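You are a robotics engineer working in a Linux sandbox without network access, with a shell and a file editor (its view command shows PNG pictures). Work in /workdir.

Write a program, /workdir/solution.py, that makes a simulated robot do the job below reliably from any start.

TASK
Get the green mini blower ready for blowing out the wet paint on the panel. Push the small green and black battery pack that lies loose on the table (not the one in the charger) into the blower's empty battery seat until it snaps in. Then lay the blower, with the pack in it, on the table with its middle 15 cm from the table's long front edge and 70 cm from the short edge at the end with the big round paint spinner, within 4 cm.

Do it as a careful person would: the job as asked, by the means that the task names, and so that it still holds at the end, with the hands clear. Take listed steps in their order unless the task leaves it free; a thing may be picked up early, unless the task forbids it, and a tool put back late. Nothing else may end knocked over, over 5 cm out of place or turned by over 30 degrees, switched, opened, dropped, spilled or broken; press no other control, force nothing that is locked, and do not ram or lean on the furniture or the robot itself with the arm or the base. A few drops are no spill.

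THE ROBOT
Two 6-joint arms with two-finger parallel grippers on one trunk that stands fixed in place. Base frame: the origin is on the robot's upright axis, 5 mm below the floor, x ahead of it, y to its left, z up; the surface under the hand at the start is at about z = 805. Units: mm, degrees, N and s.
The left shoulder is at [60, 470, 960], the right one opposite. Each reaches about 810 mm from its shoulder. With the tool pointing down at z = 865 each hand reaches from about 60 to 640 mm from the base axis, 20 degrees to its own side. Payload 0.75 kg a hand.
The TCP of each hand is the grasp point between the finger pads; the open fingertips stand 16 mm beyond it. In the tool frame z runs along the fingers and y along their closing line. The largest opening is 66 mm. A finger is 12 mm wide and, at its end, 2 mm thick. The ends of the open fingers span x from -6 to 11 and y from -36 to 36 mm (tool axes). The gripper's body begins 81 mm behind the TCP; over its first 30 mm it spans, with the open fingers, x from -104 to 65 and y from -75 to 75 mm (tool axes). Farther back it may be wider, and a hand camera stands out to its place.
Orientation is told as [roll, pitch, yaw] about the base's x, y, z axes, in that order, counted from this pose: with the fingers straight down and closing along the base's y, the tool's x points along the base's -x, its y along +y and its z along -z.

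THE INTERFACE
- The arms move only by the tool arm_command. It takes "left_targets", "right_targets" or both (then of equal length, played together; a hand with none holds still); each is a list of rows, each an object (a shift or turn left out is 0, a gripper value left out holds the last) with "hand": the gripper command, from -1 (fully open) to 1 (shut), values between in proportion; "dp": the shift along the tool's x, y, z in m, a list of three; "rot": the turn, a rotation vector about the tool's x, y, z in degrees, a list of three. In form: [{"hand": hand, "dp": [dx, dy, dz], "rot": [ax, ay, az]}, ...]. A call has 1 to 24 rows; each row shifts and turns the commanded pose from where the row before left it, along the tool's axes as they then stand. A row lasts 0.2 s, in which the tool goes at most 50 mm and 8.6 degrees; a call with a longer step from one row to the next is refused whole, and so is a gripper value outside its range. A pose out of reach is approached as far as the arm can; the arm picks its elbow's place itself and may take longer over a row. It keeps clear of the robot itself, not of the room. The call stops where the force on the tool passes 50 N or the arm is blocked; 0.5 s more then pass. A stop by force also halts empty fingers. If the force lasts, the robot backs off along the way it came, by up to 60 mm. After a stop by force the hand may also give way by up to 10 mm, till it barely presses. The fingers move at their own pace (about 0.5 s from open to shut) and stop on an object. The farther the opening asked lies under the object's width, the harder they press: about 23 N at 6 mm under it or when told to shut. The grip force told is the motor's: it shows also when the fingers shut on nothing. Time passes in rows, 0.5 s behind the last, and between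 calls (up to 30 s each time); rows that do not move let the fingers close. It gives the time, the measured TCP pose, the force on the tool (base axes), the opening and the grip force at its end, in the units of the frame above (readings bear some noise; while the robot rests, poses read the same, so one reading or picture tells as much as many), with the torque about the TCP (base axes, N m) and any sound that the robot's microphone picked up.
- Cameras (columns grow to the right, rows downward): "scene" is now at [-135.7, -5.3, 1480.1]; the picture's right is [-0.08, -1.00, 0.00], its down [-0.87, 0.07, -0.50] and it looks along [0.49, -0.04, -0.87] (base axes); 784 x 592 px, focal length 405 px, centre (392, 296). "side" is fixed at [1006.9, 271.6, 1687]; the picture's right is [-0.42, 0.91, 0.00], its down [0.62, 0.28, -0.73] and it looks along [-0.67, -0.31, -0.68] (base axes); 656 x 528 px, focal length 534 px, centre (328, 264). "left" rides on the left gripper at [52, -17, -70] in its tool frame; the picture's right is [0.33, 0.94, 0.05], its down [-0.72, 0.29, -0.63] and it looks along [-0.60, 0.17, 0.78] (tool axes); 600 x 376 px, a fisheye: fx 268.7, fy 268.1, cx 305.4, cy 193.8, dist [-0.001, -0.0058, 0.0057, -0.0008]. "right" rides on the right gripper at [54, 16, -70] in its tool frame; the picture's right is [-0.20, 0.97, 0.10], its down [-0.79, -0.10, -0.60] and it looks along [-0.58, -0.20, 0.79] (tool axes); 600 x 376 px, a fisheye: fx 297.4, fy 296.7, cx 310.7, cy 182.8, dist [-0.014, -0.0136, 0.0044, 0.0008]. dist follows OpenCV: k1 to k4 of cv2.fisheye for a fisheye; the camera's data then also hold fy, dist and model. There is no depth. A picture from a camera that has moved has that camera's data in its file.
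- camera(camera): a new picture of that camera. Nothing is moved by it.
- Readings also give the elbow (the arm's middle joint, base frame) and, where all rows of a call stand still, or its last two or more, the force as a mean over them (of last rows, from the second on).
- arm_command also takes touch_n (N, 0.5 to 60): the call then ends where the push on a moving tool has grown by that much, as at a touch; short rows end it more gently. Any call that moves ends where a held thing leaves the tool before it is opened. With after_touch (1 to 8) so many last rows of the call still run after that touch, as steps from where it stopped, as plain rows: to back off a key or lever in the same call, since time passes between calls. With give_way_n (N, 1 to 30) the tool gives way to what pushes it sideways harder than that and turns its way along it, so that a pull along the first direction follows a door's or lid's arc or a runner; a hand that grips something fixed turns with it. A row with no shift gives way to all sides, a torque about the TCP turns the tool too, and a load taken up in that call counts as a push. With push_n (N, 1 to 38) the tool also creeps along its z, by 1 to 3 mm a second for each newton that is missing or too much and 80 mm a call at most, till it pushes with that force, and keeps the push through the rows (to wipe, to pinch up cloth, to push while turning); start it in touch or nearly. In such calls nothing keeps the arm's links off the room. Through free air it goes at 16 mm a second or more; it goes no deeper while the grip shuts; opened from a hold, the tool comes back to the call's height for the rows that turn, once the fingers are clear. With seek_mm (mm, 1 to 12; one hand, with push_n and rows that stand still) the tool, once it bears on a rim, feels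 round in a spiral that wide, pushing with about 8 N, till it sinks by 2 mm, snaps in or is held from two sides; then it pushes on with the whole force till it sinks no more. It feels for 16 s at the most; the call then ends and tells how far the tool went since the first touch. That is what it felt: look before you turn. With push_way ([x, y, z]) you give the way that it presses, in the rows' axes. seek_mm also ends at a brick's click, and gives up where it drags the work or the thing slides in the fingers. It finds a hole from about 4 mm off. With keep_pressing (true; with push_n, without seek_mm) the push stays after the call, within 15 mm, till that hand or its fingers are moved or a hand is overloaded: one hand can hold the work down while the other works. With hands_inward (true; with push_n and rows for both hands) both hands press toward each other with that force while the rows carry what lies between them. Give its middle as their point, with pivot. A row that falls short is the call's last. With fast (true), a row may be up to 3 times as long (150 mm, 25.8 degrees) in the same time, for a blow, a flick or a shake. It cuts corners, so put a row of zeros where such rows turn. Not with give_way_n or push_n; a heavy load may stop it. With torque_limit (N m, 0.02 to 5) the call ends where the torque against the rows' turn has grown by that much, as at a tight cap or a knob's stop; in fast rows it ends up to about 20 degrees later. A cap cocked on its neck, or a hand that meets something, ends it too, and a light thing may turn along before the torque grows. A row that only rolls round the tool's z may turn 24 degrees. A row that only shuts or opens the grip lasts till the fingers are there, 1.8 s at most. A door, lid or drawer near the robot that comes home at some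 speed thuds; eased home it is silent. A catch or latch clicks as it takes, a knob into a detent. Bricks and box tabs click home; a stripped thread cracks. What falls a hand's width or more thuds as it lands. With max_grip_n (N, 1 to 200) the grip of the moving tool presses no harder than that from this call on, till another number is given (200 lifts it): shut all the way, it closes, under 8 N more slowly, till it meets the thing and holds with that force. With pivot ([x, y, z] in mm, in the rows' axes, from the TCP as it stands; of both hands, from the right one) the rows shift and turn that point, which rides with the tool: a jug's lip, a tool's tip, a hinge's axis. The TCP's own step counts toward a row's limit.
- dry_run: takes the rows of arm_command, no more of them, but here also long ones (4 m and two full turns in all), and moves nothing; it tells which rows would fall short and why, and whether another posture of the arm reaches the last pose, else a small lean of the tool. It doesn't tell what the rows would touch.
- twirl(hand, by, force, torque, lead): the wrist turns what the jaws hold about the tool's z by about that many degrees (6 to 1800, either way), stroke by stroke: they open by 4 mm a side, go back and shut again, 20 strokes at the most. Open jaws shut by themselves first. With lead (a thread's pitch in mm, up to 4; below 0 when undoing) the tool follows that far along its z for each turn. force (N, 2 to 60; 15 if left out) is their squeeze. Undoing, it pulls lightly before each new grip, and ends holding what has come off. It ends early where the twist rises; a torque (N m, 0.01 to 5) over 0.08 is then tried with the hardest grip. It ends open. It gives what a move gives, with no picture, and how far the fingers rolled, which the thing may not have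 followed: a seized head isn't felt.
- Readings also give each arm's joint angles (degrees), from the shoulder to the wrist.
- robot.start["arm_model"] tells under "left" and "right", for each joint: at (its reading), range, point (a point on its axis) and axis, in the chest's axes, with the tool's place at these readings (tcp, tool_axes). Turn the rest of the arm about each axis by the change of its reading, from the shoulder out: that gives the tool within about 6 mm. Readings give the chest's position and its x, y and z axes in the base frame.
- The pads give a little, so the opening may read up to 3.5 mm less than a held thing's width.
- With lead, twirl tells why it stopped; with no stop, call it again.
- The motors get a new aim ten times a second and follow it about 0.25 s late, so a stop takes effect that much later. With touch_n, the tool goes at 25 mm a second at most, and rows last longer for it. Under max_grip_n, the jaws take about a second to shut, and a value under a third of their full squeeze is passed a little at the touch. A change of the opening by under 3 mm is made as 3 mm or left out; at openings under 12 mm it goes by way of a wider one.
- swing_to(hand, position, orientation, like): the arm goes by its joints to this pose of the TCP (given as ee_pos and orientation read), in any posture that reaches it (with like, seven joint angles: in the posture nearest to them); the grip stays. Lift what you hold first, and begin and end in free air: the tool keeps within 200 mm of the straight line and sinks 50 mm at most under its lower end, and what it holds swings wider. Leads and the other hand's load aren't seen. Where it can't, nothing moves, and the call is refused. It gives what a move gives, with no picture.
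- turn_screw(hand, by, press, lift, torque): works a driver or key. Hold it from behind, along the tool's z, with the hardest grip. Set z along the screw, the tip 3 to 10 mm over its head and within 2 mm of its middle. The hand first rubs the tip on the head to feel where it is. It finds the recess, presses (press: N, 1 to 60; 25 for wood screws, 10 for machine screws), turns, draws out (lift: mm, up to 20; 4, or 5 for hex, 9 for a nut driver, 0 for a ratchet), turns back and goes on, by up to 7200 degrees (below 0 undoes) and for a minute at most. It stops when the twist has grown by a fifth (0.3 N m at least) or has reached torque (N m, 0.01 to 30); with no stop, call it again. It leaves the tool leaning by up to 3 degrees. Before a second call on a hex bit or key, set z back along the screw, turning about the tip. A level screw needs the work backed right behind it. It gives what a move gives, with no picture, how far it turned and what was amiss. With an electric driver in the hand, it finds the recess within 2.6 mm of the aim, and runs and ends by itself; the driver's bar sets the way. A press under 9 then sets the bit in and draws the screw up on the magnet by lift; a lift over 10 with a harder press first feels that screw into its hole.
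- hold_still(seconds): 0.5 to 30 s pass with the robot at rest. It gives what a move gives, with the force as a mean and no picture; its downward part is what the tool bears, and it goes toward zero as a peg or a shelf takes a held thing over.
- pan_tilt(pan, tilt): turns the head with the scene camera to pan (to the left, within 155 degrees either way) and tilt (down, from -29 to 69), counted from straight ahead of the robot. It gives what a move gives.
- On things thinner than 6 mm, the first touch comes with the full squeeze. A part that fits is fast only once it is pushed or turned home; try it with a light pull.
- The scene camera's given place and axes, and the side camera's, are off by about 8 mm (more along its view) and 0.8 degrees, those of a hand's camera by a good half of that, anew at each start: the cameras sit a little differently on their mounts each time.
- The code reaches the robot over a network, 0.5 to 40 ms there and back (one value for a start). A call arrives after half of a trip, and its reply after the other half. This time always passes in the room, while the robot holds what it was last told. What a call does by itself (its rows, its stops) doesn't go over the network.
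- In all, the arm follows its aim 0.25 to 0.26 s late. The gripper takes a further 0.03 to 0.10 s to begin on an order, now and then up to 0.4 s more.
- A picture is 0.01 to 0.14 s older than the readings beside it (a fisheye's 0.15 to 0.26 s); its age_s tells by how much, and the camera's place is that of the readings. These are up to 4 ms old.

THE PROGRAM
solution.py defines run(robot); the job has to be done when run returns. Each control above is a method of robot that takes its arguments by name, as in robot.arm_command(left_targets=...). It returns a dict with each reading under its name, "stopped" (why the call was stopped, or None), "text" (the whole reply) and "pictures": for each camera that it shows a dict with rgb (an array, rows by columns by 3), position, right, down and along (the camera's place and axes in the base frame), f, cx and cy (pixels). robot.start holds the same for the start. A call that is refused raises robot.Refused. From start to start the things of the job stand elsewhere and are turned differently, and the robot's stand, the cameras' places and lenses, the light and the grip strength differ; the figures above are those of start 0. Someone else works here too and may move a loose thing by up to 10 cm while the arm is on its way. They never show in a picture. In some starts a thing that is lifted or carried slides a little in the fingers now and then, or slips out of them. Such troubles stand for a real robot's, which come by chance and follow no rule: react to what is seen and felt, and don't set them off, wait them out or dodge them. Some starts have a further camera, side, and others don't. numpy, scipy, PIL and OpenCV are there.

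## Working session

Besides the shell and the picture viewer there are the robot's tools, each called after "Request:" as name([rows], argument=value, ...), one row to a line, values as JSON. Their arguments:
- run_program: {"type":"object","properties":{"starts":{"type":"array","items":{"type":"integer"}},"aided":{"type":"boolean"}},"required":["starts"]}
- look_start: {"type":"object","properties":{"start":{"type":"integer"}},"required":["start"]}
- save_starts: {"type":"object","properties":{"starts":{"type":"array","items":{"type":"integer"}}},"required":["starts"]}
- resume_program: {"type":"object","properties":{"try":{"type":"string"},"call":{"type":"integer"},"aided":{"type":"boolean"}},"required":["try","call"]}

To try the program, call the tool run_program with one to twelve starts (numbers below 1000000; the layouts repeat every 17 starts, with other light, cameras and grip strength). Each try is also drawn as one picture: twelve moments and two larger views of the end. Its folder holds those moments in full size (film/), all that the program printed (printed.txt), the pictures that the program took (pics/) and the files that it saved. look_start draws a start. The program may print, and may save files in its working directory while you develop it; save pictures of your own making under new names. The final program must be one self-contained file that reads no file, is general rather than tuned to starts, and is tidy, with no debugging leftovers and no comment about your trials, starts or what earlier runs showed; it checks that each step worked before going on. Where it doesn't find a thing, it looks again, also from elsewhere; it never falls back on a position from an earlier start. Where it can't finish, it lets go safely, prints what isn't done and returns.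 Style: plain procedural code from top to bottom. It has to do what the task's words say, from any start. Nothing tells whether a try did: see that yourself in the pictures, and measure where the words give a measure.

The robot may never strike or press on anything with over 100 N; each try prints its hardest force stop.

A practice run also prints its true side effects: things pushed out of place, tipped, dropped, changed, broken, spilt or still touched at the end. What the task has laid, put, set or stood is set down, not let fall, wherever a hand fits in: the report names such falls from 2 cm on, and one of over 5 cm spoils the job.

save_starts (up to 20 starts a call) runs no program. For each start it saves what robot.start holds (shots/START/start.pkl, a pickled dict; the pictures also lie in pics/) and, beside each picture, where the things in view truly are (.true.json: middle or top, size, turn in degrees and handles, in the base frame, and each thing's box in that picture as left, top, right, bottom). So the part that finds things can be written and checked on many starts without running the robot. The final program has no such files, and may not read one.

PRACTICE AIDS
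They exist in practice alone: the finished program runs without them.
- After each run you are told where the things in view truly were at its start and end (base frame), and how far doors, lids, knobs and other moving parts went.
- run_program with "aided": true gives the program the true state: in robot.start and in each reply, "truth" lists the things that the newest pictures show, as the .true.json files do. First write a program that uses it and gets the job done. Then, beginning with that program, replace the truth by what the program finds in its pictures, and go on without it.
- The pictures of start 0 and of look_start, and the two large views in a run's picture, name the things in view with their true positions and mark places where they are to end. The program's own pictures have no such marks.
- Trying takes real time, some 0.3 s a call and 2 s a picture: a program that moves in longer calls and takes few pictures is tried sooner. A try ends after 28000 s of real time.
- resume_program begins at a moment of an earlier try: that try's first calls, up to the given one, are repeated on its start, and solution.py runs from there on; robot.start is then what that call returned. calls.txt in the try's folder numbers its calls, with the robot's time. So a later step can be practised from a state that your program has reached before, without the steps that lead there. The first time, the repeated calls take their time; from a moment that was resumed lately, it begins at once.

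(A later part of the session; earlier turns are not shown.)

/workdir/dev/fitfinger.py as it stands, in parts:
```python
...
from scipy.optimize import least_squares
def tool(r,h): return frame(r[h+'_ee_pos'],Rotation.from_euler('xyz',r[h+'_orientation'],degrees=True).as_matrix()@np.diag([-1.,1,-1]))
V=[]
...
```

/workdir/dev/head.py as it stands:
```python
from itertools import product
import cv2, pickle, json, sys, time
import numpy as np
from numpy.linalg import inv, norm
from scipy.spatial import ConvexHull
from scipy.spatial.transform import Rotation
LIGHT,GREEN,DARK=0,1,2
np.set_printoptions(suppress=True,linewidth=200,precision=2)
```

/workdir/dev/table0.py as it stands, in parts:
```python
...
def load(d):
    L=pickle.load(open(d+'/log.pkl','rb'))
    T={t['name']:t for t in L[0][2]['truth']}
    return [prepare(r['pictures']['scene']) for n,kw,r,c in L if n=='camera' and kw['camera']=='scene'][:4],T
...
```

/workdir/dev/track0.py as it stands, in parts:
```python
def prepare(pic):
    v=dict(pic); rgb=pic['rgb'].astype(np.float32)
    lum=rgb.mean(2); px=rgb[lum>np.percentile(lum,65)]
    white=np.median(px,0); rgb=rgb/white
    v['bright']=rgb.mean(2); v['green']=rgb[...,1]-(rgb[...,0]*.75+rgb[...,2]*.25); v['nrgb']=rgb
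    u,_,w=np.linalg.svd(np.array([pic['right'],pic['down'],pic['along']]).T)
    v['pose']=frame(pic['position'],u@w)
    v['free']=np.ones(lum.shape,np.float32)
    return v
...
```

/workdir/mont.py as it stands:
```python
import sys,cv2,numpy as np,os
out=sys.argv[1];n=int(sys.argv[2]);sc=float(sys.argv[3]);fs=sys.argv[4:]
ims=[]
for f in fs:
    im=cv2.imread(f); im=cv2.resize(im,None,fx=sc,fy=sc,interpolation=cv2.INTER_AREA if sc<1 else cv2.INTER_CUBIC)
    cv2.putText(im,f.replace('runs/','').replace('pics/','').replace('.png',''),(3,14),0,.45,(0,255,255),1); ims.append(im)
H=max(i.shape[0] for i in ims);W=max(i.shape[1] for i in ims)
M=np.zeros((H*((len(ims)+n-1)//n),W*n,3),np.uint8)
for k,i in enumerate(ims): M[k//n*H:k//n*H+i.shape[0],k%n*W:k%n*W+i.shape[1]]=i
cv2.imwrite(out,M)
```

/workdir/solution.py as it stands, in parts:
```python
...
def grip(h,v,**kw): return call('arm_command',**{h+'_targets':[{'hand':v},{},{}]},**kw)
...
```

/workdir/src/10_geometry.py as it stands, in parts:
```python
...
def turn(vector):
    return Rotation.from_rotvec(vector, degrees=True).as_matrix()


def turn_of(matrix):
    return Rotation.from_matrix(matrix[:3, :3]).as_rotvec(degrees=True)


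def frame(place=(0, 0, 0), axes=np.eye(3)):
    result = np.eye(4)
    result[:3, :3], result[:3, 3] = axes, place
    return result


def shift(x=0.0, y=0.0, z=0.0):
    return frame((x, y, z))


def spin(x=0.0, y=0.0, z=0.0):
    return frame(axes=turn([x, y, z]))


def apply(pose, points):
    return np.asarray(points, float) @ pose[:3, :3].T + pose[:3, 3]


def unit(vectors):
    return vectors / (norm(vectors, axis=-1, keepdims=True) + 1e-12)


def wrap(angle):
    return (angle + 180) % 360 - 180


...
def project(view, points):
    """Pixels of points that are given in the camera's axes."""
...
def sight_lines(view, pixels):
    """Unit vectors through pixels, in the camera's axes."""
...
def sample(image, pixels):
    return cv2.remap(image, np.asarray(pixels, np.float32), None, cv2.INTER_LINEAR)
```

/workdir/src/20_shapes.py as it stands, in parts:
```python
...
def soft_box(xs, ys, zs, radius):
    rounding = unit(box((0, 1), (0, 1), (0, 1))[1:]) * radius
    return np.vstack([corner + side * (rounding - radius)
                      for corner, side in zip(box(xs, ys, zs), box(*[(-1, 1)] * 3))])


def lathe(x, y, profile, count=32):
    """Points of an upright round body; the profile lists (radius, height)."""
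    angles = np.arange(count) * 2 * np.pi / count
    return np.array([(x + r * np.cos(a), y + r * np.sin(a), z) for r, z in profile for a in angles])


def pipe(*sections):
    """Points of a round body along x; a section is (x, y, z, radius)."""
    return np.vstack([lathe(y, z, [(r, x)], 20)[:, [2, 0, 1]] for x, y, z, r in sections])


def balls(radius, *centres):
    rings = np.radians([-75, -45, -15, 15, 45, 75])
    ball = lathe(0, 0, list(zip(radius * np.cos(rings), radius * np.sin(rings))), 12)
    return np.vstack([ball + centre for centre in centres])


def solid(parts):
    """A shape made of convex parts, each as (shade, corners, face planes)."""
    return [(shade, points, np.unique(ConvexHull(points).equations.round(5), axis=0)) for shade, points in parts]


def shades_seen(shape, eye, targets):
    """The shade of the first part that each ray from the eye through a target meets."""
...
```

```bash
cd /workdir && python3 -c "
import pickle,json
s=pickle.load(open('shots/0/start.pkl','rb'))
print(open('shots/0/pics/000_right.true.json').read()[:2500])
" ; ls runs/003_start0/pics/*.png | wc -l; python3 mont.py m1.png 3 1 $(ls runs/003_start0/pics/*right.png | sed -n '2p;4p;6p;8p;10p;12p')
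```

```text
{"time_s": 0.0, "things": [{"name": "mini blower", "centre": [357.0, -77.0, 835.0], "size": [173.0, 98.0, 61.0], "yaw": 133.0, "tilt": 0, "foot_top_z": [805.0, 866.0], "box": [434, -128, 628, 86]}, {"name": "pouring table front", "top": [369.0, -52.0, 805.0], "size": [1100.0, 240.0], "yaw": -86.0}, {"name": "battery pack", "centre": [403.0, -230.0, 826.0], "size": [42.0, 18.0, 42.0], "yaw": -60.0, "tilt": 0, "foot_top_z": [805.0, 847.0], "box": [368, -21, 432, 31]}, {"name": "blower switch", "centre": [344.0, -126.0, 859.0], "handles": [[350.0, -131.0, 858.0]], "moves": "turns", "axis": [0.0, 0.0, 1.0], "pivot": [344.0, -124.0, 858.0], "now": 8.0, "shut_open": [8.0, -8.0], "box": [495, -76, 544, -30]}, {"name": "blower impeller", "centre": [375.0, -102.0, 860.0], "moves": "turns", "axis": [0.0, 0.0, 1.0], "pivot": [375.0, -102.0, 858.0], "now": -0.0, "shut_open": [0.0, 360.0], "box": [524, -35, 567, 14]}, {"name": "crimson paint pot", "centre": [627.0, -363.0, 829.0], "size": [64.0, 62.0, 42.0], "yaw": -26.0, "tilt": 0, "foot_top_z": [807.0, 850.0], "box": [264, 181, 318, 239]}, {"name": "crimson paint lid", "centre": [627.0, -363.0, 810.0], "size": [71.0, 71.0, 11.0], "yaw": -26.0, "tilt": 180, "foot_top_z": [804.0, 815.0], "box": [267, 175, 323, 213]}, {"name": "white paint cup", "centre": [621.0, -519.0, 855.0], "size": [84.0, 82.0, 100.0], "yaw": -86.0, "tilt": 0, "foot_top_z": [805.0, 905.0], "box": [152, 227, 187, 268]}, {"name": "bottle cap", "centre": [569.0, 365.0, 982.0], "size": [34.0, 34.0, 18.0], "yaw": -114.0, "tilt": 0, "foot_top_z": [973.0, 991.0]}, {"name": "thin white paint pot", "centre": [724.0, -354.0, 830.0], "size": [62.0, 61.0, 46.0], "yaw": 44.0, "tilt": 0, "foot_top_z": [807.0, 853.0], "box": [287, 235, 333, 281]}, {"name": "thin white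 paint lid", "centre": [724.0, -354.0, 810.0], "size": [70.0, 70.0, 11.0], "yaw": 44.0, "tilt": 180, "foot_top_z": [804.0, 815.0], "box": [289, 228, 337, 256]}, {"name": "pouring medium bottle", "centre": [569.0, 365.0, 896.0], "size": [68.0, 68.0, 183.0], "yaw": -114.0, "tilt": 0, "foot_top_z": [805.0, 988.0]}, {"name": "mixing cup", "centre": [744.0, -452.0, 847.0], "size": [74.0, 72.0, 85.0], "yaw": -103.0, "tilt": 0, "foot_top_z": [805.0, 890.0], "box": [217, 241, 275, 308]}, {"name": "magenta paint pot", "centre": [787.0, -335.0, 831.0], "size": [48.0, 46.0, 46.0], "yaw": -152.0, "tilt": 0, "foot_top_z": [807.0, 854.0], "box": [313, 263, 346, 299]}, {"name": "magenta paint lid", "centre": [787.0
27
```

View /workdir/m1.png

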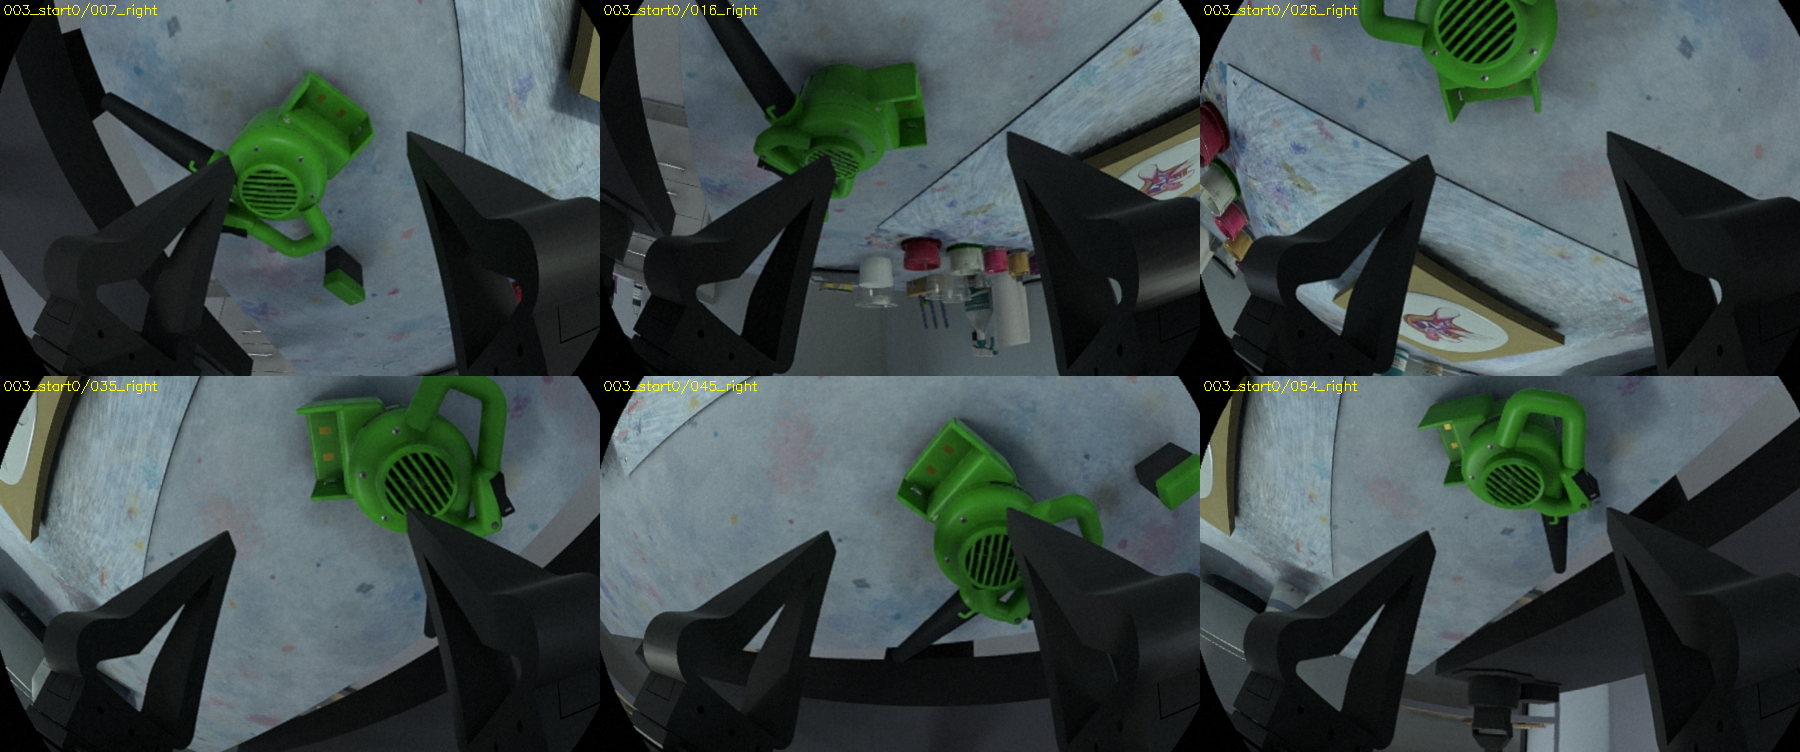

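```bash
cd /workdir && timeout 500 python3 dev/fitblower.py 2>&1 | grep "{" 
```

```text
{'br': 27.94, 'br0': 24.93, 'br2': 30.32, 'bx': 0.16, 'by': 0.07, 'vx': 0.12, 'vy': -0.17, 'vr': 30.25, 'vz0': 34.1, 'vz1': 46.96, 'vz2': 50.37, 'vr2': 25.99, 'rr': 17.67, 'rz': 58.91, 'sx0': -32.68, 'sx1': 17.01, 'sw': 2.62, 'sy0': -52.4, 'sy1': -33.61, 'sy2': -10.94, 'sz': 32.01, 'fz': 6.81, 'fy': -52.64, 'hr': 5.63, 'hz': 52.26, 'h0x': -22.18, 'h0y': -1.22, 'h1x': -44.16, 'h1y': 10.09, 'h2x': -46.55, 'h2y': 16.12, 'h3x': -41.12, 'h3y': 32.04, 'h4x': -35.97, 'h4y': 35.38, 'h5x': -0.15, 'h5y': 32.85, 'h6x': 22.63, 'h6y': 36.32, 'h7x': 27.92, 'h7y': 22.51, 'h8x': 19.38, 'h8y': 7.73, 'ny': 19.86, 'nz': 39.95, 'cr': 10.41, 'cx': 36.88, 'nr0': 9.91, 'nr1': 5.38, 'nx': 116.98, 'c0': -15.77, 'c1': 0.33, 'cy': -43.07, 'cw': 2.07, 'ch': 3.12, 's0x': -22.25, 's0y': -8.37, 's1x': -3.27, 's1y': -23.76, 's2x': 18.72, 's2y': -14.89, 's_z': 51.45, 's_r': 1.58, 's3x': 20.19, 's3y': 36.75, 's3z': 60.04, 'wx': 4.34, 'wy': 39.04, 'wa': 27.88, 'wl': 10.33, 'ww': 3.37, 'wz0': 46.67, 'wz1': 60.49, 'kx': 9.91, 'ky': 33.93, 'ka': 17.1, 'kl': 15.53, 'kw': 5.43, 'kz0': 46.13, 'kz1': 59.81, 'px': 11.39, 'py': -27.95, 'pz': 32.92}
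{'bl': 19.79, 'bw': 7.73, 'cl': 20.86, 'cw': 8.82, 'cz': 27.68, 'top': 41.78, 'r': 3.02, 'br': 1.51}
```

```bash
cd /workdir && cat > src/00_head.py <<'EOF'
"""Snap the loose battery pack into the mini blower, then lay the blower on its place.

Lengths are in mm and angles in degrees; poses are 4 x 4 matrices in the base frame.
"""
from itertools import combinations, product

import cv2
import numpy as np
from numpy.linalg import inv, norm
from scipy.optimize import least_squares
from scipy.spatial import ConvexHull
from scipy.spatial.transform import Rotation

LIGHT, GREEN, DARK, MIXED = range(4)


EOF
cat > src/25_models.py <<'EOF'
# The blower as it lies: the origin is on the table under the grille, x runs along the nozzle,
# and the battery seat is a slot on the -y side that takes the pack from above.
HANDLE = [(x, y, 53.5) for x, y in [(-22.2, -1.2), (-44.2, 10.1), (-46.6, 16.1), (-41.1, 32), (-36, 35.4),
                                    (0, 32.9), (22.6, 36.3), (27.9, 22.5), (19.4, 7.7)]]
BLOWER = solid([
    (GREEN, lathe(0, 0, [(24.9, 1), (27.9, 4), (30.3, 32)])),
    (GREEN, lathe(0, 0, [(27.3, 31.3), (30.3, 35.3), (30.3, 48.2), (29, 50.6), (26, 51.6)])),
    (GREEN, lathe(0, 0, [(17.7, 51), (17.7, 60.1)])),
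    (MIXED, lathe(0, 0, [(15, 60.1), (15, 60.2)])),
    (GREEN, soft_box((-32.7, 17), (-33.6, -10.9), (1, 33.2), 2.5)),
    (GREEN, soft_box((-32.7, -30.1), (-52.4, -30.6), (1, 33.2), 0.7)),
    (GREEN, soft_box((14.4, 17), (-52.4, -30.6), (1, 33.2), 0.7)),
    (GREEN, soft_box((-32.7, 17), (-52.6, -30.6), (1, 8), 1)),
    (GREEN, pipe((0, 19.9, 41.1, 10.4), (36.9, 19.9, 41.1, 10.4))),
    (DARK, pipe((36.9, 19.9, 41.1, 9.9), (117, 19.9, 41.1, 5.4))),
    (DARK, apply(shift(4.3, 39) @ spin(z=28), box((-10.3, 10.3), (-3.4, 3.4), (47.9, 61.7)))),
    (GREEN, apply(shift(9.9, 33.9) @ spin(z=17), soft_box((-15.5, 15.5), (-5.4, 5.4), (47.3, 61), 2.5))),
    *[(GREEN, balls(5.6, a, b)) for a, b in zip(HANDLE, HANDLE[1:])],
    *[(LIGHT, box((x - 2.1, x + 2.1), (-46.2, -40), (8, 8.1))) for x in (-15.8, 0.3)],
    *[(LIGHT, lathe(x, y, [(1.6, 52.5), (1.6, 52.6)], 10)) for x, y in [(-22.3, -8.4), (-3.3, -23.8), (18.7, -14.9)]],
])

# The pack as it stands: the origin is the middle of its bottom, x points to the end with the plus sign.
PACK = solid([(DARK, soft_box((-19.8, 19.8), (-7.7, 7.7), (0, 34), 1.5)),
              (GREEN, soft_box((-20.9, 20.9), (-8.8, 8.8), (27.7, 41.8), 3))])


def fingers(gap):
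    """Both fingers in the tool's axes."""
    wedge = np.vstack([box((-1.1, 8.9), (0, 1.6), [16.15]), box((-14.8, 17.2), (3.6, 18.4), [-24])])
    knuckle = np.vstack([box((-14, 17), (2, 16), [-16]), box((-19, 21), (0, 36), (-22, -45)),
                         box((-22, 24), (-4, 40), [-66])])
    return solid([(shade, (points + [0, gap / 2, 0]) * [1, side, 1])
                  for shade, points in [(DARK, wedge), (MIXED, knuckle)] for side in (1, -1)])


EOF
cat > src/30_vision.py <<'EOF'
# ---------------------------------------------------------------- finding shapes in pictures

def prepare(picture):
    """A view: the picture with the table's colour made white, and the camera's pose."""
    rgb = picture["rgb"].astype(np.float32)
    bright = rgb.mean(2)
    rgb /= np.median(rgb[bright >= np.percentile(bright, 65)], axis=0) + 1e-3
    axes = Rotation.from_matrix(np.transpose([picture["right"], picture["down"], picture["along"]])).as_matrix()
    return dict(picture, rgb=rgb, bright=rgb.mean(2), green=rgb @ np.float32([-0.75, 1, -0.25]),
                free=np.ones_like(bright), pose=frame(picture["position"], axes))


def greens(view):
    return (view["green"] > 0.07) & (view["green"] > 0.45 * view["bright"])


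def rim(points, eye, spacing):
    """Evenly spaced points round a convex part as the eye sees it, and the way outward at each."""
    way = unit(points.mean(0) - eye)
    across = unit(np.cross(way, [0.6, 0.8, 0.01]))
    rays = (points - eye) @ np.transpose([across, np.cross(way, across), way])
    flat = rays[:, :2] / np.maximum(rays[:, 2:], 5)
    ring = cv2.convexHull(np.float32(flat * 1000), returnPoints=False).ravel()
    ring = np.append(ring, ring[0])
    run = np.append(0, np.cumsum(norm(np.diff(flat[ring], axis=0), axis=1)))
    part, side = np.modf(np.interp(np.arange(0, run[-1], spacing), run, np.arange(len(run))))
    first, last = points[ring[side.astype(int)]], points[np.roll(ring, -1)[side.astype(int)]]
    spots = first + (last - first) * part[:, None]
    return spots, unit(np.cross(last - first, spots - eye))


def silhouette(view, shape, pose):
    """A picture of the shape's shades, with the higher parts over the lower ones."""
    seen = inv(view["pose"]) @ pose
    image = np.zeros(view["free"].shape, np.uint8)
    for shade, points, _ in shape:
        pixels = project(view, apply(seen, rim(points, inv(seen)[:3, 3], 2 / view["f"])[0]))
        cv2.fillPoly(image, [np.int32(pixels.clip(-9999, 9999).round())], shade)
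    return image


def hide(view, shape, pose):
    """Leave out what the shape covers."""
    view["free"] = view["free"] * (cv2.dilate(silhouette(view, shape, pose), np.ones((7, 7))) == 0)


def outline(shape, eye, pixel):
    """The shape's visible edges: points, steps of a pixel to their stronger side, and which are green."""
    points, steps = map(np.vstack, zip(*[rim(corners, eye, 3 * pixel) for _, corners, _ in shape]))
    steps *= norm(points - eye, axis=1, keepdims=True) * pixel
    shades = shades_seen(shape, eye, np.vstack([points + steps * k for k in (-2.5, -0.1, 0.1, 2.5)])).reshape(4, -1)
    deep, inner, outer, far = shades
    clear = (deep == inner) & (outer == far) & (inner != outer) & (shades.max(0) < MIXED)
    green = (inner == GREEN) | (outer == GREEN)
    steps *= np.where(inner == np.where(green, GREEN, LIGHT), 1, -1)[:, None]
    return points[clear], steps[clear], green[clear]


def edges(view, pixels, normals, green, span):
    """Along each normal: the pixel where green or brightness falls off, whether it does, whether it could be seen."""
    offsets = np.arange(-span - 3, span + 3.1, 0.5)
    lines = pixels[:, None] + normals[:, None] * offsets[:, None]
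    beside = (normals[:, ::-1] * [1, -1])[:, None]
    values = sum(np.where(green[:, None], sample(view["green"], lines + beside * k),
                          sample(view["bright"], lines + beside * k)) for k in (-1, 0, 1)) / 3
    free = sample(view["free"], lines) > 0.99
    fall = cv2.filter2D(values, -1, np.float32([[1, 2, 2, 0, -2, -2, -1]]) / 5)
    high, low = values[:, 1:-11], values[:, 11:-1]
    before, here, after = fall[:, 5:-7], fall[:, 6:-6], fall[:, 7:-5]
    is_edge = ((here > before) & (here >= after) & (high - low > 0.06) & free[:, 1:-11] & free[:, 11:-1]
               & (low < high * np.where(green, 0.45, 0.7)[:, None]))
    merit = is_edge * (high - low) / (abs(high) + 0.1) * np.sqrt(abs(here)) / (1 + 2 * (offsets[6:-6] / span) ** 2)
    best = np.arange(len(pixels)), merit.argmax(1)
    offset = offsets[6:-6][best[1]] + (before - after)[best] / np.minimum((before + after - 2 * here)[best], -1e-6) / 4
    visible = free[:, len(offsets) // 2]
    return pixels + normals * offset[:, None], is_edge[best] & visible, visible


def fit(view, shape, pose, doubt, spans=(14, 9, 6, 4, 2.5, 2), pivot=(0, 0, 30)):
    """Fit the shape's outline to the picture; doubt tells how far the pose may be off, in mm and degrees.

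    Gives the pose and the share of the outline that the picture bears out."""
    start = inv(view["pose"]) @ pose @ frame(pivot)
    prior = np.diag(np.array(doubt, float) ** -2)
    change = np.zeros(6)

    def seen(by):
        return start @ frame(by[:3], turn(by[3:])) @ inv(frame(pivot))

    def misses(by):
        return ((project(view, apply(seen(by), points)) - targets) * normals).sum(1)

    for span in spans:
        points, steps, green = outline(shape, inv(seen(change))[:3, 3], 1 / view["f"])
        if len(points) < 5:
            return pose, 0.0
        pixels = project(view, apply(seen(change), points))
        normals = unit(project(view, apply(seen(change), points + steps)) - pixels)
        targets, found, visible = edges(view, pixels, normals, green, span)
        slopes = np.array([misses(change + nudge) - misses(change) for nudge in np.eye(6) / 100]) * 100
        for width in (span, span / 2, span / 4, span / 4):
            miss = misses(change)
            weighted = slopes * found / (1 + (miss / width) ** 2) ** 2 / (span / 2) ** 2
            change -= np.linalg.solve(weighted @ slopes.T + prior, weighted @ miss + prior @ change)
    share = (found & (abs(misses(change)) < 1.5)).sum() / max(visible.sum(), 0.4 * len(points))
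    return view["pose"] @ seen(change), share


def on_level(view, pixels, height):
    ways = sight_lines(view, pixels) @ view["pose"][:3, :3].T
    return view["pose"][:3, 3] + ways * (height - view["pose"][2, 3]) / np.minimum(ways[..., 2:], -0.01)


def green_spots(view, height):
    """The places of the green patches at about that height, each with its area in square mm, largest first."""
    mask = cv2.morphologyEx(np.uint8(greens(view) * view["free"]), cv2.MORPH_CLOSE, np.ones((3, 3)))
    _, _, stats, centres = cv2.connectedComponentsWithStats(mask)
    places = on_level(view, centres[1:], height)
    areas = stats[1:, cv2.CC_STAT_AREA] * (norm(places - view["pose"][:3, 3], axis=1) / view["f"]) ** 2
    return [(places[k], areas[k]) for k in np.argsort(-areas)]


def slide(view, shape, pose, reach):
    """Shift the pose over the table to where the shape's green and black cover the picture's best.

    Gives the pose and how well they agree, from 0 to 1."""
    drawn = silhouette(view, shape, pose)
    middle = apply(pose, np.vstack([points for _, points, _ in shape]).mean(0))
    margin = int(reach * view["f"] / norm(middle - view["pose"][:3, 3])) + 1
    left, top, width, height = cv2.boundingRect(drawn)
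    if width == 0:
        return pose, 0.0
    wanted = np.float32(np.dstack([drawn == GREEN, drawn == DARK])[top:top + height, left:left + width])
    window = np.s_[top:top + height + 2 * margin, left:left + width + 2 * margin]
    green, dark, free = [np.pad(np.float32(layer), margin)[window]
                         for layer in (greens(view), view["bright"] < 0.42, view["free"])]
    shown = np.dstack([green, dark * (1 - green)]) * free[..., None]
    common = cv2.matchTemplate(shown, wanted, cv2.TM_CCORR)
    expected = cv2.matchTemplate(free, wanted.sum(2), cv2.TM_CCORR)
    stray = shown[..., 0].sum() - cv2.matchTemplate(shown[..., 0], wanted[..., 0], cv2.TM_CCORR)
    _, match, _, corner = cv2.minMaxLoc(common / np.maximum(expected + stray, 0.5 * wanted.sum() + 1))
    pixel = project(view, apply(inv(view["pose"]), middle)) + corner - margin
    return frame(on_level(view, pixel, middle[2]) - middle) @ pose, match


EOF
cat > dev/lib.py <<'EOF'
import glob,pickle,json,time,sys
for f in sorted(glob.glob('/workdir/src/*.py')): exec(compile(open(f).read(),f,'exec'))
np.set_printoptions(suppress=True,linewidth=200,precision=2)
def rtool(r,h): return frame(r[h+'_ee_pos'],Rotation.from_euler('xyz',r[h+'_orientation'],degrees=True).as_matrix()@np.diag([-1.,1,-1]))
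def bgr(v): return np.ascontiguousarray((255*(v['rgb'][...,::-1].clip(0,1.5)/1.5)**.7).astype(np.uint8))
def draw(v,items,sc=2,half=None,txt=''):
    U=[]
    for shape,pose in items:
        T=inv(v['pose'])@pose;U.append(project(v,apply(T,outline(shape,inv(T)[:3,3],1/v['f'])[0])))
    im=bgr(v);im[v['free']<1]=im[v['free']<1]//2+np.uint8([60,0,60])
    if half is None: c=np.array(im.shape[1::-1])//2;hx,hy=c
    else: c=((U[0].min(0)+U[0].max(0))/2).astype(int);hx,hy=(half,half) if np.isscalar(half) else half
    M=np.array([[sc,0,-(c[0]-hx)*sc],[0,sc,-(c[1]-hy)*sc]],float)
    im=cv2.warpAffine(im,M,(int(2*hx*sc),int(2*hy*sc)),flags=cv2.INTER_CUBIC)
    for uv,col in zip(U,[(255,255,0),(0,0,255),(255,0,255)]):
        for p in uv: cv2.circle(im,tuple(((M@[*p,1])*16).astype(int)),16,col,-1,cv2.LINE_AA,4)
    cv2.putText(im,txt,(3,15),0,.5,(0,255,255))
    return im
def sheet(ims,n,out='m1.png'):
    ims=list(ims)
    while len(ims)%n: ims.append(ims[0]*0)
    cv2.imwrite(out,np.vstack([np.hstack(ims[i:i+n]) for i in range(0,len(ims),n)]))
def truth(i):
    T={}
    for f in glob.glob(f'/workdir/shots/{i}/pics/*.true.json'):
        for t in json.load(open(f))['things']: T[t['name']]=t
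    return T
def true_poses(T):
    b=T['mini blower'];p=T['battery pack'];t=T['pouring table front'];z=t['top'][2]
    return (shift(*b['centre'][:2],z)@spin(z=b['yaw'])@shift(-30.5,4),shift(*p['centre'][:2],z)@spin(z=p['yaw']),shift(*t['top'])@spin(z=t['yaw']+90)@shift(-125.5,920.8))
EOF
cat > dev/t1.py <<'EOF'
exec(open('dev/lib.py').read())
ims=[]
for i in range(20):
    s=pickle.load(open(f'shots/{i}/start.pkl','rb'))
    for h in('left','right'):
        v=prepare(s['pictures'][h]);T=rtool(s,h);sh=fingers(s[h+'_finger_gap']);t=time.time()
        F,sc=fit(v,sh,T,(5,5,5,.25,.25,.25),(30,24,24,16,10,6,4,2.5,2),apply(inv(T),v['pose'][:3,3]))
        D=inv(T)@F;print(i,h,round(sc,2),D[:3,3],turn_of(D),round(time.time()-t,2))
        hide(v,sh,F)
        if i in(0,8,3): ims.append(draw(v,[(sh,F)],1))
sheet(ims,3)
EOF
python3 dev/t1.py
```

```text
0 left 1.0 [-0.85  0.53  3.22] [-0.08 -0.09  0.07] 0.03
0 right 1.0 [-3.59 -2.1   4.19] [ 0.06 -0.07  0.03] 0.03
1 left 1.0 [ 0.66  1.26 -2.76] [-0.08 -0.04  0.13] 0.04
1 right 0.97 [ 4.04  7.35 -2.06] [ 0.15  0.14 -0.21] 0.04
2 left 0.93 [ 7.96 -7.08 -5.67] [-0.11  0.22  0.41] 0.04
2 right 1.0 [ 1.62 -3.42  7.03] [ 0.16  0.17 -0.23] 0.03
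3 left 0.95 [ 2.81 -5.45  2.56] [ 0.12 -0.13  0.01] 0.04
3 right 1.0 [-2.54  4.23  0.54] [-0.12 -0.01  0.1 ] 0.03
4 left 0.93 [-5.02 -1.69  6.39] [0.05 0.03 0.04] 0.03
4 right 1.0 [ 3.93  3.99 -4.48] [ 0.19 -0.08 -0.23] 0.04
5 left 1.0 [-7.69 -1.63 -1.5 ] [ 0.14 -0.01 -0.04] 0.03
5 right 0.88 [ 4.43  8.61 -8.28] [-0.05 -0.03 -0.27] 0.04
6 left 0.98 [ 1.71 -2.28  1.57] [0.22 0.02 0.  ] 0.04
6 right 1.0 [-5.9   0.48 -2.67] [ 0.28  0.06 -0.44] 0.03
7 left 1.0 [ 1.51  0.65 -2.46] [-0.03  0.11  0.16] 0.03
7 right 0.94 [ 0.03 -1.18 11.05] [ 0.1   0.07 -0.1 ] 0.03
8 left 0.94 [10.73 -0.33 -3.71] [ 0.17  0.06 -0.31] 0.03
8 right 0.99 [-0.93  2.5  -8.31] [-0.12 -0.1   0.04] 0.04
9 left 0.96 [-1.68  1.72  0.68] [-0.13 -0.01  0.18] 0.04
9 right 0.89 [ 3.37  0.4  -8.52] [ 0.06 -0.21 -0.02] 0.04
10 left 0.9 [ 4.09  1.9  -4.57] [-0.11 -0.05  0.03] 0.04
10 right 0.91 [-4.69  0.79  2.27] [ 0.22 -0.16 -0.3 ] 0.03
11 left 0.87 [-6.58  1.22 -1.17] [-0.05 -0.09  0.09] 0.03
11 right 0.95 [ 2.    2.04 -4.6 ] [-0.12 -0.15 -0.02] 0.03
12 left 0.89 [-1.06  4.3   5.99] [-0.17 -0.09  0.18] 0.04
12 right 1.0 [-1.2   1.47 -7.69] [0.01 0.15 0.06] 0.04
13 left 1.0 [ 0.07  1.77 -2.26] [ 0.19 -0.03 -0.23] 0.04
13 right 0.93 [ 3.6   2.84 -2.4 ] [ 0.05 -0.08 -0.04] 0.04
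14 left 0.94 [-8.51  3.57  1.73] [-0.14 -0.15  0.19] 0.03
14 right 0.98 [ 6.4   2.42 -1.92] [ 0.   -0.08  0.08] 0.04
15 left 0.97 [ 0.45 -0.64  7.01] [-0.04 -0.07  0.24] 0.04
15 right 0.98 [-4.65 -3.61  6.33] [-0.06  0.08  0.11] 0.03
16 left 0.88 [ 0.32 -3.38  0.34] [ 0.07 -0.08  0.16] 0.04
16 right 0.88 [ 2.64 -3.88 -3.74] [ 0.23 -0.04 -0.31] 0.03
17 left 1.0 [ 0.27 -2.07  6.1 ] [-0.08  0.18  0.04] 0.03
17 right 0.93 [ 1.46  4.55 -5.01] [ 0.15 -0.13 -0.19] 0.03
18 left 0.92 [-0.24 -3.18  1.38] [ 0.08 -0.08  0.03] 0.03
18 right 1.0 [-1.27 -0.26  0.64] [ 0.14 -0.07 -0.26] 0.03
19 left 1.0 [ 0.3  -0.44  4.12] [0.05 0.   0.24] 0.03
19 right 0.99 [3.27 3.02 3.83] [ 0.11 -0.02  0.03] 0.03
```

View /workdir/m1.png

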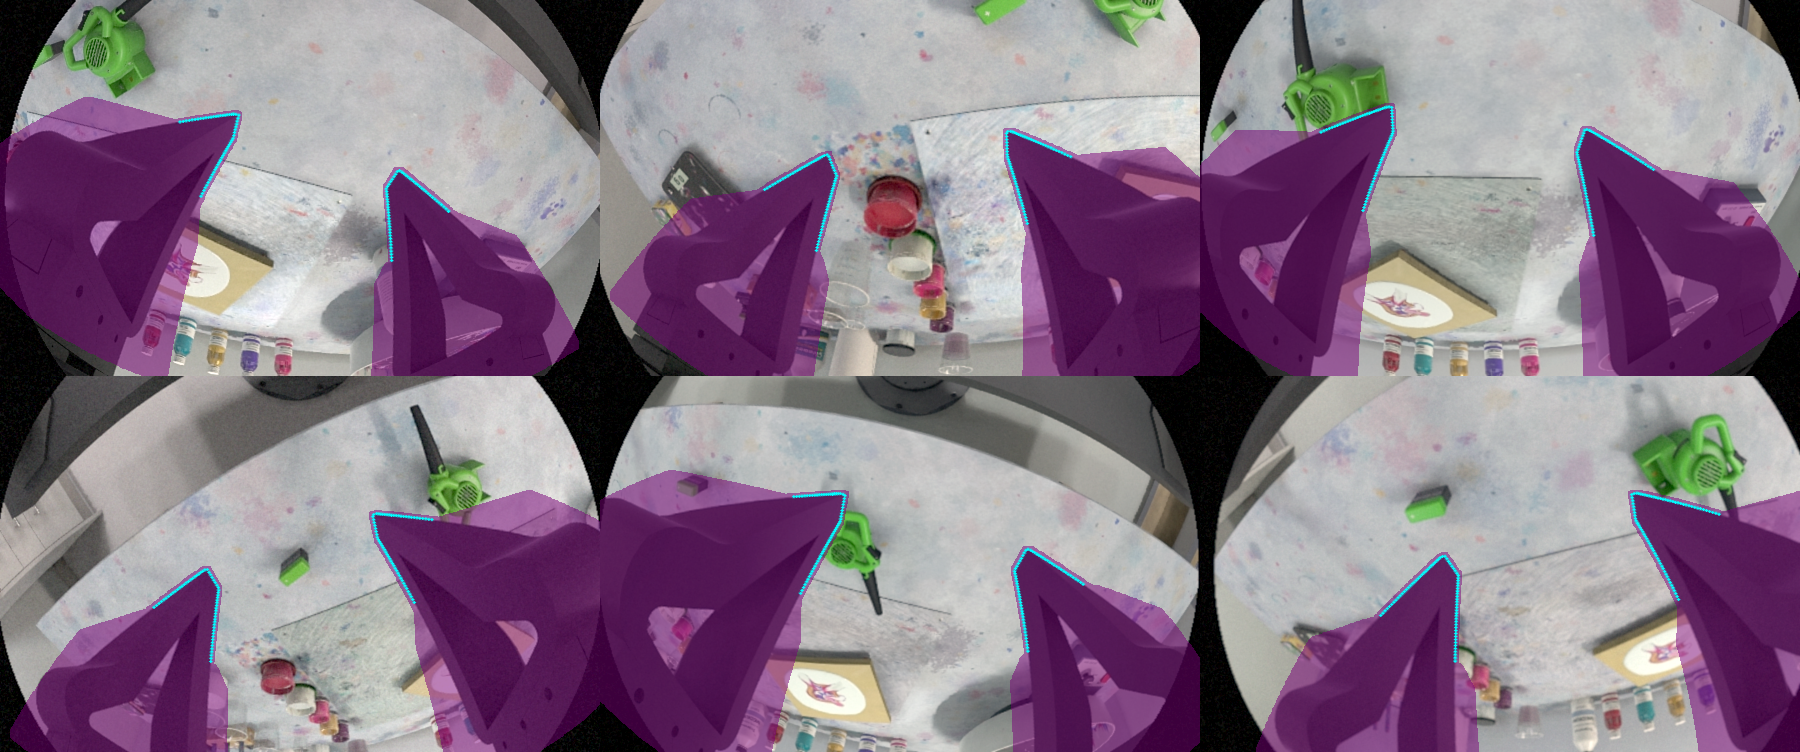

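```bash
cd /workdir && python3 - <<'EOF'
s=open('src/25_models.py').read()
s=s.replace('''    knuckle = np.vstack([box((-14, 17), (2, 16), [-16]), box((-19, 21), (0, 36), (-22, -45)),
                         box((-22, 24), (-4, 40), [-66])])''','''    knuckle = np.vstack([box((-14, 17), (2, 16), [-16]), box((-17, 18), (3, 34), (-26, -45)),
                         box((-22, 23), (0, 40), [-66])])''')
open('src/25_models.py','w').write(s)
EOF
cat > src/40_arms.py <<'EOF'
# ---------------------------------------------------------------- moving the arms

HANDS = ("left", "right")
SHOULDERS = {"left": (60, 470, 960), "right": (60, -470, 960)}
UPPER_ARM, FOREARM, WRIST = 305.8, 300.0, 199.7
PARKED = {"left": shift(200, 440, 1190) @ spin(y=180), "right": shift(200, -440, 1190) @ spin(y=180)}
# How far a joint's aim is ahead of the joint after it has turned backward and forward; refined while moving.
USUAL_LAG = [(-0.12, -1.8, -0.45, -0.13, -0.28, -0.2), (0.12, 0.45, 0.25, 0.13, 0.28, 0.2)]


class Setback(Exception):
    """A step did not go as planned."""


def tool_at(hand, joints):
    base, shoulder, elbow, roll, bend, twist = joints
    return (frame(SHOULDERS[hand]) @ spin(z=base) @ spin(y=shoulder) @ shift(z=UPPER_ARM) @ spin(y=elbow)
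            @ shift(z=FOREARM) @ spin(z=roll) @ spin(y=bend) @ spin(z=twist) @ shift(z=WRIST))


def joints_for(hand, poses):
    """The joint angles, with the elbow up, for one pose or many; beyond reach the arm is all but straight."""
    poses = np.array(poses)
    wrist = poses[..., :3, 3] - WRIST * poses[..., :3, 2] - SHOULDERS[hand]
    span = np.clip(norm(wrist, axis=-1), 50, UPPER_ARM + FOREARM - 3)
    base = np.arctan2(wrist[..., 1], wrist[..., 0])
    elbow = np.arccos((span ** 2 - UPPER_ARM ** 2 - FOREARM ** 2) / (2 * UPPER_ARM * FOREARM))
    shoulder = (np.arccos(unit(wrist)[..., 2])
                - np.arccos((span ** 2 + UPPER_ARM ** 2 - FOREARM ** 2) / (2 * UPPER_ARM * span)))
    forearm = Rotation.from_euler("ZY", np.transpose([base, shoulder + elbow]))
    rest = (forearm.inv() * Rotation.from_matrix(poses[..., :3, :3])).as_euler("ZYZ")
    return np.degrees(np.hstack([np.transpose([base, shoulder, elbow]), rest]))


def read_pose(reply, hand):
    axes = Rotation.from_euler("xyz", reply[hand + "_orientation"], degrees=True).as_matrix()
    return frame(reply[hand + "_ee_pos"], axes) @ spin(y=180)


def skewed(pose, skew):
    return frame(pose[:3, 3], skew @ pose[:3, :3])


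def tool_pose(job, hand):
    """The tool's pose as read, with the tilt error that its camera has shown taken out."""
    return skewed(read_pose(job["reply"], hand), job[hand]["skew"])


def finger_gap(job, hand):
    return job["reply"][hand + "_finger_gap"]


def line(first, last, spacing=10):
    """Poses on the straight way from one pose to another, the first left out."""
    way, bend = last[:3, 3] - first[:3, 3], turn_of(last @ inv(first))
    count = int(max(norm(way), 2 * norm(bend)) / spacing) + 1
    return [frame(first[:3, 3] + way * k / count, turn(bend * k / count) @ first[:3, :3]) for k in range(1, count + 1)]


def lag_of(arm):
    return arm["lag"][0] * (1 - arm["way"]) + arm["lag"][1] * arm["way"]


def rows_for(job, hand, poses, pace):
    """Rows that lead through the poses; a joint that turns back has its slack taken up first."""
    arm, rows = job[hand], []
    last = joints_for(hand, read_pose(job["reply"], hand))
    for joints in joints_for(hand, [skewed(pose, arm["skew"].T) for pose in poses]):
        arm["way"] = np.clip(arm["way"] + (joints - last) / 0.1, 0, 1)
        for aim, most in ((last + lag_of(arm), 30), (joints + lag_of(arm), pace)):
            count = int(np.ceil(abs(aim - arm["aim"]).max() / 8 - 0.005))
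            while count:
                aims = [tool_at(hand, between) for between in np.linspace(arm["aim"], aim, count + 1)]
                steps = [inv(a) @ b for a, b in zip(aims, aims[1:])]
                if all(norm(step[:3, 3]) < most and norm(turn_of(step)) < 8.4 for step in steps):
                    rows += [{"dp": (step[:3, 3] / 1000).tolist(), "rot": turn_of(step).tolist()} for step in steps]
                    arm["aim"] = aim
                    break
                count += 1
        last = joints
    return rows


def play(job, hand, rows, **options):
    """Play the rows; gives why they were stopped, if they were."""
    for first in range(0, len(rows), 24):
        job["reply"] = job["robot"].arm_command(**{hand + "_targets": rows[first:first + 24]}, **options)
        if job["reply"]["stopped"]:
            job[hand]["aim"] = joints_for(hand, read_pose(job["reply"], hand)) + lag_of(job[hand])
            break
    return job["reply"]["stopped"]


def follow(job, hand, poses, pace=12):
    """Move through the poses in free air, pace mm a row, and learn from where the arm comes to rest."""
    arm = job[hand]
    length = norm(poses[-1][:3, 3] - tool_pose(job, hand)[:3, 3])
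    stopped = play(job, hand, rows_for(job, hand, poses, pace) + [{}, {}])
    if stopped:
        raise Setback(f"the {hand} arm was stopped ({stopped})")
    surprise = arm["aim"] - joints_for(hand, read_pose(job["reply"], hand)) - lag_of(arm)
    arm["lag"] += 0.7 * wrap(surprise).clip(-1, 1) * np.maximum([1 - arm["way"], arm["way"]], min(length / 300, 1))


def move(job, hand, pose, pace=12):
    follow(job, hand, line(tool_pose(job, hand), pose, 0.85 * pace), pace)


def set_fingers(job, hand, gap):
    play(job, hand, [{"hand": 1 - gap / 33}, {}, {}])


EOF
cat > src/50_look.py <<'EOF'
# ---------------------------------------------------------------- looking with the hands

def look(job, hand):
    view = prepare(job["robot"].camera(camera=hand)["pictures"][hand])
    view["pose"] = tool_pose(job, hand) @ job[hand]["mount"]
    hide(view, fingers(finger_gap(job, hand)), tool_pose(job, hand))
    return view


def camera_mount(job, hand):
    """Where the hand's camera truly sits on the tool, found from how it sees the fingers; and how well they fit."""
    view = prepare(job["robot"].camera(camera=hand)["pictures"][hand])
    tool = read_pose(job["reply"], hand)
    eye = apply(inv(tool), view["pose"][:3, 3])
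    fits = [fit(view, fingers(finger_gap(job, hand)), tool @ frame(offset), (8, 8, 8, 0.25, 0.25, 0.25),
                (30, 24, 16, 10, 6, 4, 2.5, 2), eye) for offset in box((0, -7, 7), (0, -7, 7), [0])]
    pose, share = max(fits, key=lambda found: found[1])
    return inv(pose) @ view["pose"], share


def level(job, hand, view, pose):
    """Blame the tilt seen in a thing that rests on the table on the hand's readings; gives its pose anew."""
    up = max(np.vstack([pose[:3, :3].T, -pose[:3, :3].T]), key=lambda axis: axis[2])
    before = tool_pose(job, hand)
    job[hand]["skew"] = turn(np.degrees(np.cross(up, [0, 0, 1]))) @ job[hand]["skew"]
    change = tool_pose(job, hand) @ inv(before)
    view["pose"] = change @ view["pose"]
    return change @ pose


EOF
cat > dev/spy.py <<'EOF'
import pickle
np.set_printoptions(suppress=True,linewidth=200,precision=1)
class Spy:
    def __init__(s,r): s.r=r;s.start=r.start;s.Refused=r.Refused;s.log=[('start',{},r.start)]
    def __getattr__(s,n):
        def f(**k):
            r=getattr(s.r,n)(**k);s.log.append((n,k,r));return r
        return f
IM=[]
def bgr(v): return np.ascontiguousarray((255*(v['rgb'][...,::-1].clip(0,1.5)/1.5)**.7).astype(np.uint8))
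def show(v,items,txt=''):
    im=bgr(v)
    for (shape,pose),col in zip(items,[(255,255,0),(0,0,255),(255,0,255)]):
        T=inv(v['pose'])@pose
        for p in project(v,apply(T,outline(shape,inv(T)[:3,3],1/v['f'])[0])): cv2.circle(im,tuple((p.clip(-999,9999)*16).astype(int)),10,col,-1,cv2.LINE_AA,4)
    cv2.putText(im,f'{len(IM)} '+txt,(3,15),0,.5,(0,255,255));IM.append(cv2.resize(im,(600,376)))
def dump(robot):
    pickle.dump(robot.log,open('log.pkl','wb'))
    for k in range(0,len(IM),9):
        a=IM[k:k+9];a+=[a[0]*0]*(-len(a)%3)
        cv2.imwrite(f'sheet{k//9}.jpg',np.vstack([np.hstack(a[i:i+3]) for i in range(0,len(a),3)]))
def fmt(T): return f'{T[:3,3]} {turn_of(T)}'
EOF
cat > dev/x1.py <<'EOF'
def grip_pose(tips,yaw,lean=0): return frame(tips)@spin(z=yaw)@spin(y=lean+180)@shift(-3.9,0,-16.15)
def start(robot):
    job={'robot':robot,'reply':robot.start}
    for h in HANDS:
        job[h]=dict(lag=np.array(USUAL_LAG),way=np.full(6,.5),skew=np.eye(3),aim=joints_for(h,read_pose(robot.start,h)))
        job[h]['mount'],s=camera_mount(job,h);print(h,s)
    T={t['name']:t for t in robot.start['truth']}
    b=T['mini blower'];p=T['battery pack'];t=T['pouring table front'];z=t['top'][2]
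    job['blower']=shift(*b['centre'][:2],z)@spin(z=b['yaw'])@shift(-30.5,4);job['pack']=shift(*p['centre'][:2],z)@spin(z=p['yaw'])
    job['table']=shift(*t['top'])@spin(z=t['yaw']+90)@shift(-125.5,920.8)
    return job
def rep(job,h,txt=''):
    r=job['reply'];print(len(job['robot'].log)-1,txt,r[h+'_ee_pos'],'F',r[h+'_ft_force'],'gap',r[h+'_finger_gap'],r[h+'_grip_force'],r['stopped'],[l for l in r['text'].split('\n') if not l.startswith(('left','right','chest','head','t:','truth'))][:3])
def approach(job,h,shape,pose,grip,backs=(110,45,22,14,0)):
    for i,b in enumerate(backs):
        tg=pose@grip@shift(z=-b)
        if i==0: follow(job,h,[tg],35)
        else: move(job,h,tg)
        e0=inv(tg)@tool_pose(job,h)
        v=look(job,h);old=pose
        if i==0: pose,m=slide(v,shape,pose,40)
        pose,s=fit(v,shape,pose,(10,10,10,3,3,5) if i==0 else (3,3,3,.7,.7,2))
        pose=level(job,h,v,pose);show(v,[(shape,pose)],f'{s:.2f}')
        print(b,'move err',fmt(e0),'| %.2f'%s,fmt(pose),'skew',turn_of(job[h]['skew']),'| err',fmt(inv(pose@grip@shift(z=-b))@tool_pose(job,h)))
    return pose
SEAT=shift(-7.8,-43.1,8)
def main(robot):
    job=start(robot);h='right'
    follow(job,'left',[PARKED['left']],35)
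    G=min([grip_pose((0,0,32),y) for y in(90,-90)],key=lambda g:abs(joints_for(h,[job['pack']@g,job['blower']@SEAT@g])[:,5]).max())
    print(joints_for(h,[job['pack']@G,job['blower']@SEAT@G]))
    P=approach(job,h,PACK,job['pack'],G)
    set_fingers(job,h,0);rep(job,h,'shut')
    held=inv(tool_pose(job,h))@P;held[1,3]=0
    def inhand(held,txt):
        v=look(job,h);p,s=fit(v,PACK,tool_pose(job,h)@held,(2,2,2,4,2,2));held=inv(tool_pose(job,h))@p
        print(txt,'%.2f'%s,'in hand',fmt(G@held));return v,p,held
    v,p,held=inhand(held,'shut');show(v,[(PACK,p)])
    move(job,h,shift(z=70)@tool_pose(job,h));rep(job,h,'up')
    v,p,held=inhand(held,'up');show(v,[(PACK,p)])
    B=job['blower']
    for i,z in enumerate((65,45,35,29,22,15)):
        tg=shift(z=z)@B@SEAT@inv(held)
        if i==0: follow(job,h,[tg],20)
        else: move(job,h,tg,6)
        rep(job,h)
        v,p,_=inhand(held,'over');p=tool_pose(job,h)@held;hide(v,PACK,p)
        if i==0: B,m=slide(v,BLOWER,B,30)
        B,s=fit(v,BLOWER,B,(10,10,10,2,2,5) if i==0 else (3,3,3,.7,.7,2));B=level(job,h,v,B);p=tool_pose(job,h)@held
        show(v,[(BLOWER,B),(PACK,p)],f'{s:.2f}');print(z,'%.2f'%s,fmt(B),turn_of(job[h]['skew']),'pack in seat',fmt(inv(B@SEAT)@p))
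    for k in range(16):
        play(job,h,[{'dp':[0,0,.001]}]*2+[{}]);rep(job,h,'push')
        if job['reply']['stopped'] or job['reply'][h+'_ft_force'][2]>36: break
    v,p,held=inhand(held,'pushed');hide(v,PACK,p);B,s=fit(v,BLOWER,B,(3,3,3,.7,.7,2));show(v,[(BLOWER,B),(PACK,p)],f'{s:.2f}');print('pack in seat',fmt(inv(B@SEAT)@p))
    play(job,h,[{'dp':[0,0,-.003]}]*4);rep(job,h)
    job[h]["aim"] = joints_for(h, read_pose(job["reply"], h)) + lag_of(job[h])
    set_fingers(job,h,66)
    for z in (25,50):
        move(job,h,shift(z=z)@tool_pose(job,h));v=look(job,h)
        B,s=fit(v,BLOWER,B,(3,3,3,.7,.7,2));p,s2=fit(v,PACK,B@SEAT,(2,2,4,2,2,2),(6,4,3,2));show(v,[(BLOWER,B),(PACK,p)],f'{s:.2f} {s2:.2f}');print('pack in seat',fmt(inv(B@SEAT)@p))
def run(robot):
    robot=Spy(robot)
    try: main(robot)
    finally: dump(robot)
EOF
cat src/*.py dev/spy.py dev/x1.py > solution.py; python3 -c "import solution"
```

```text
(no output)
```

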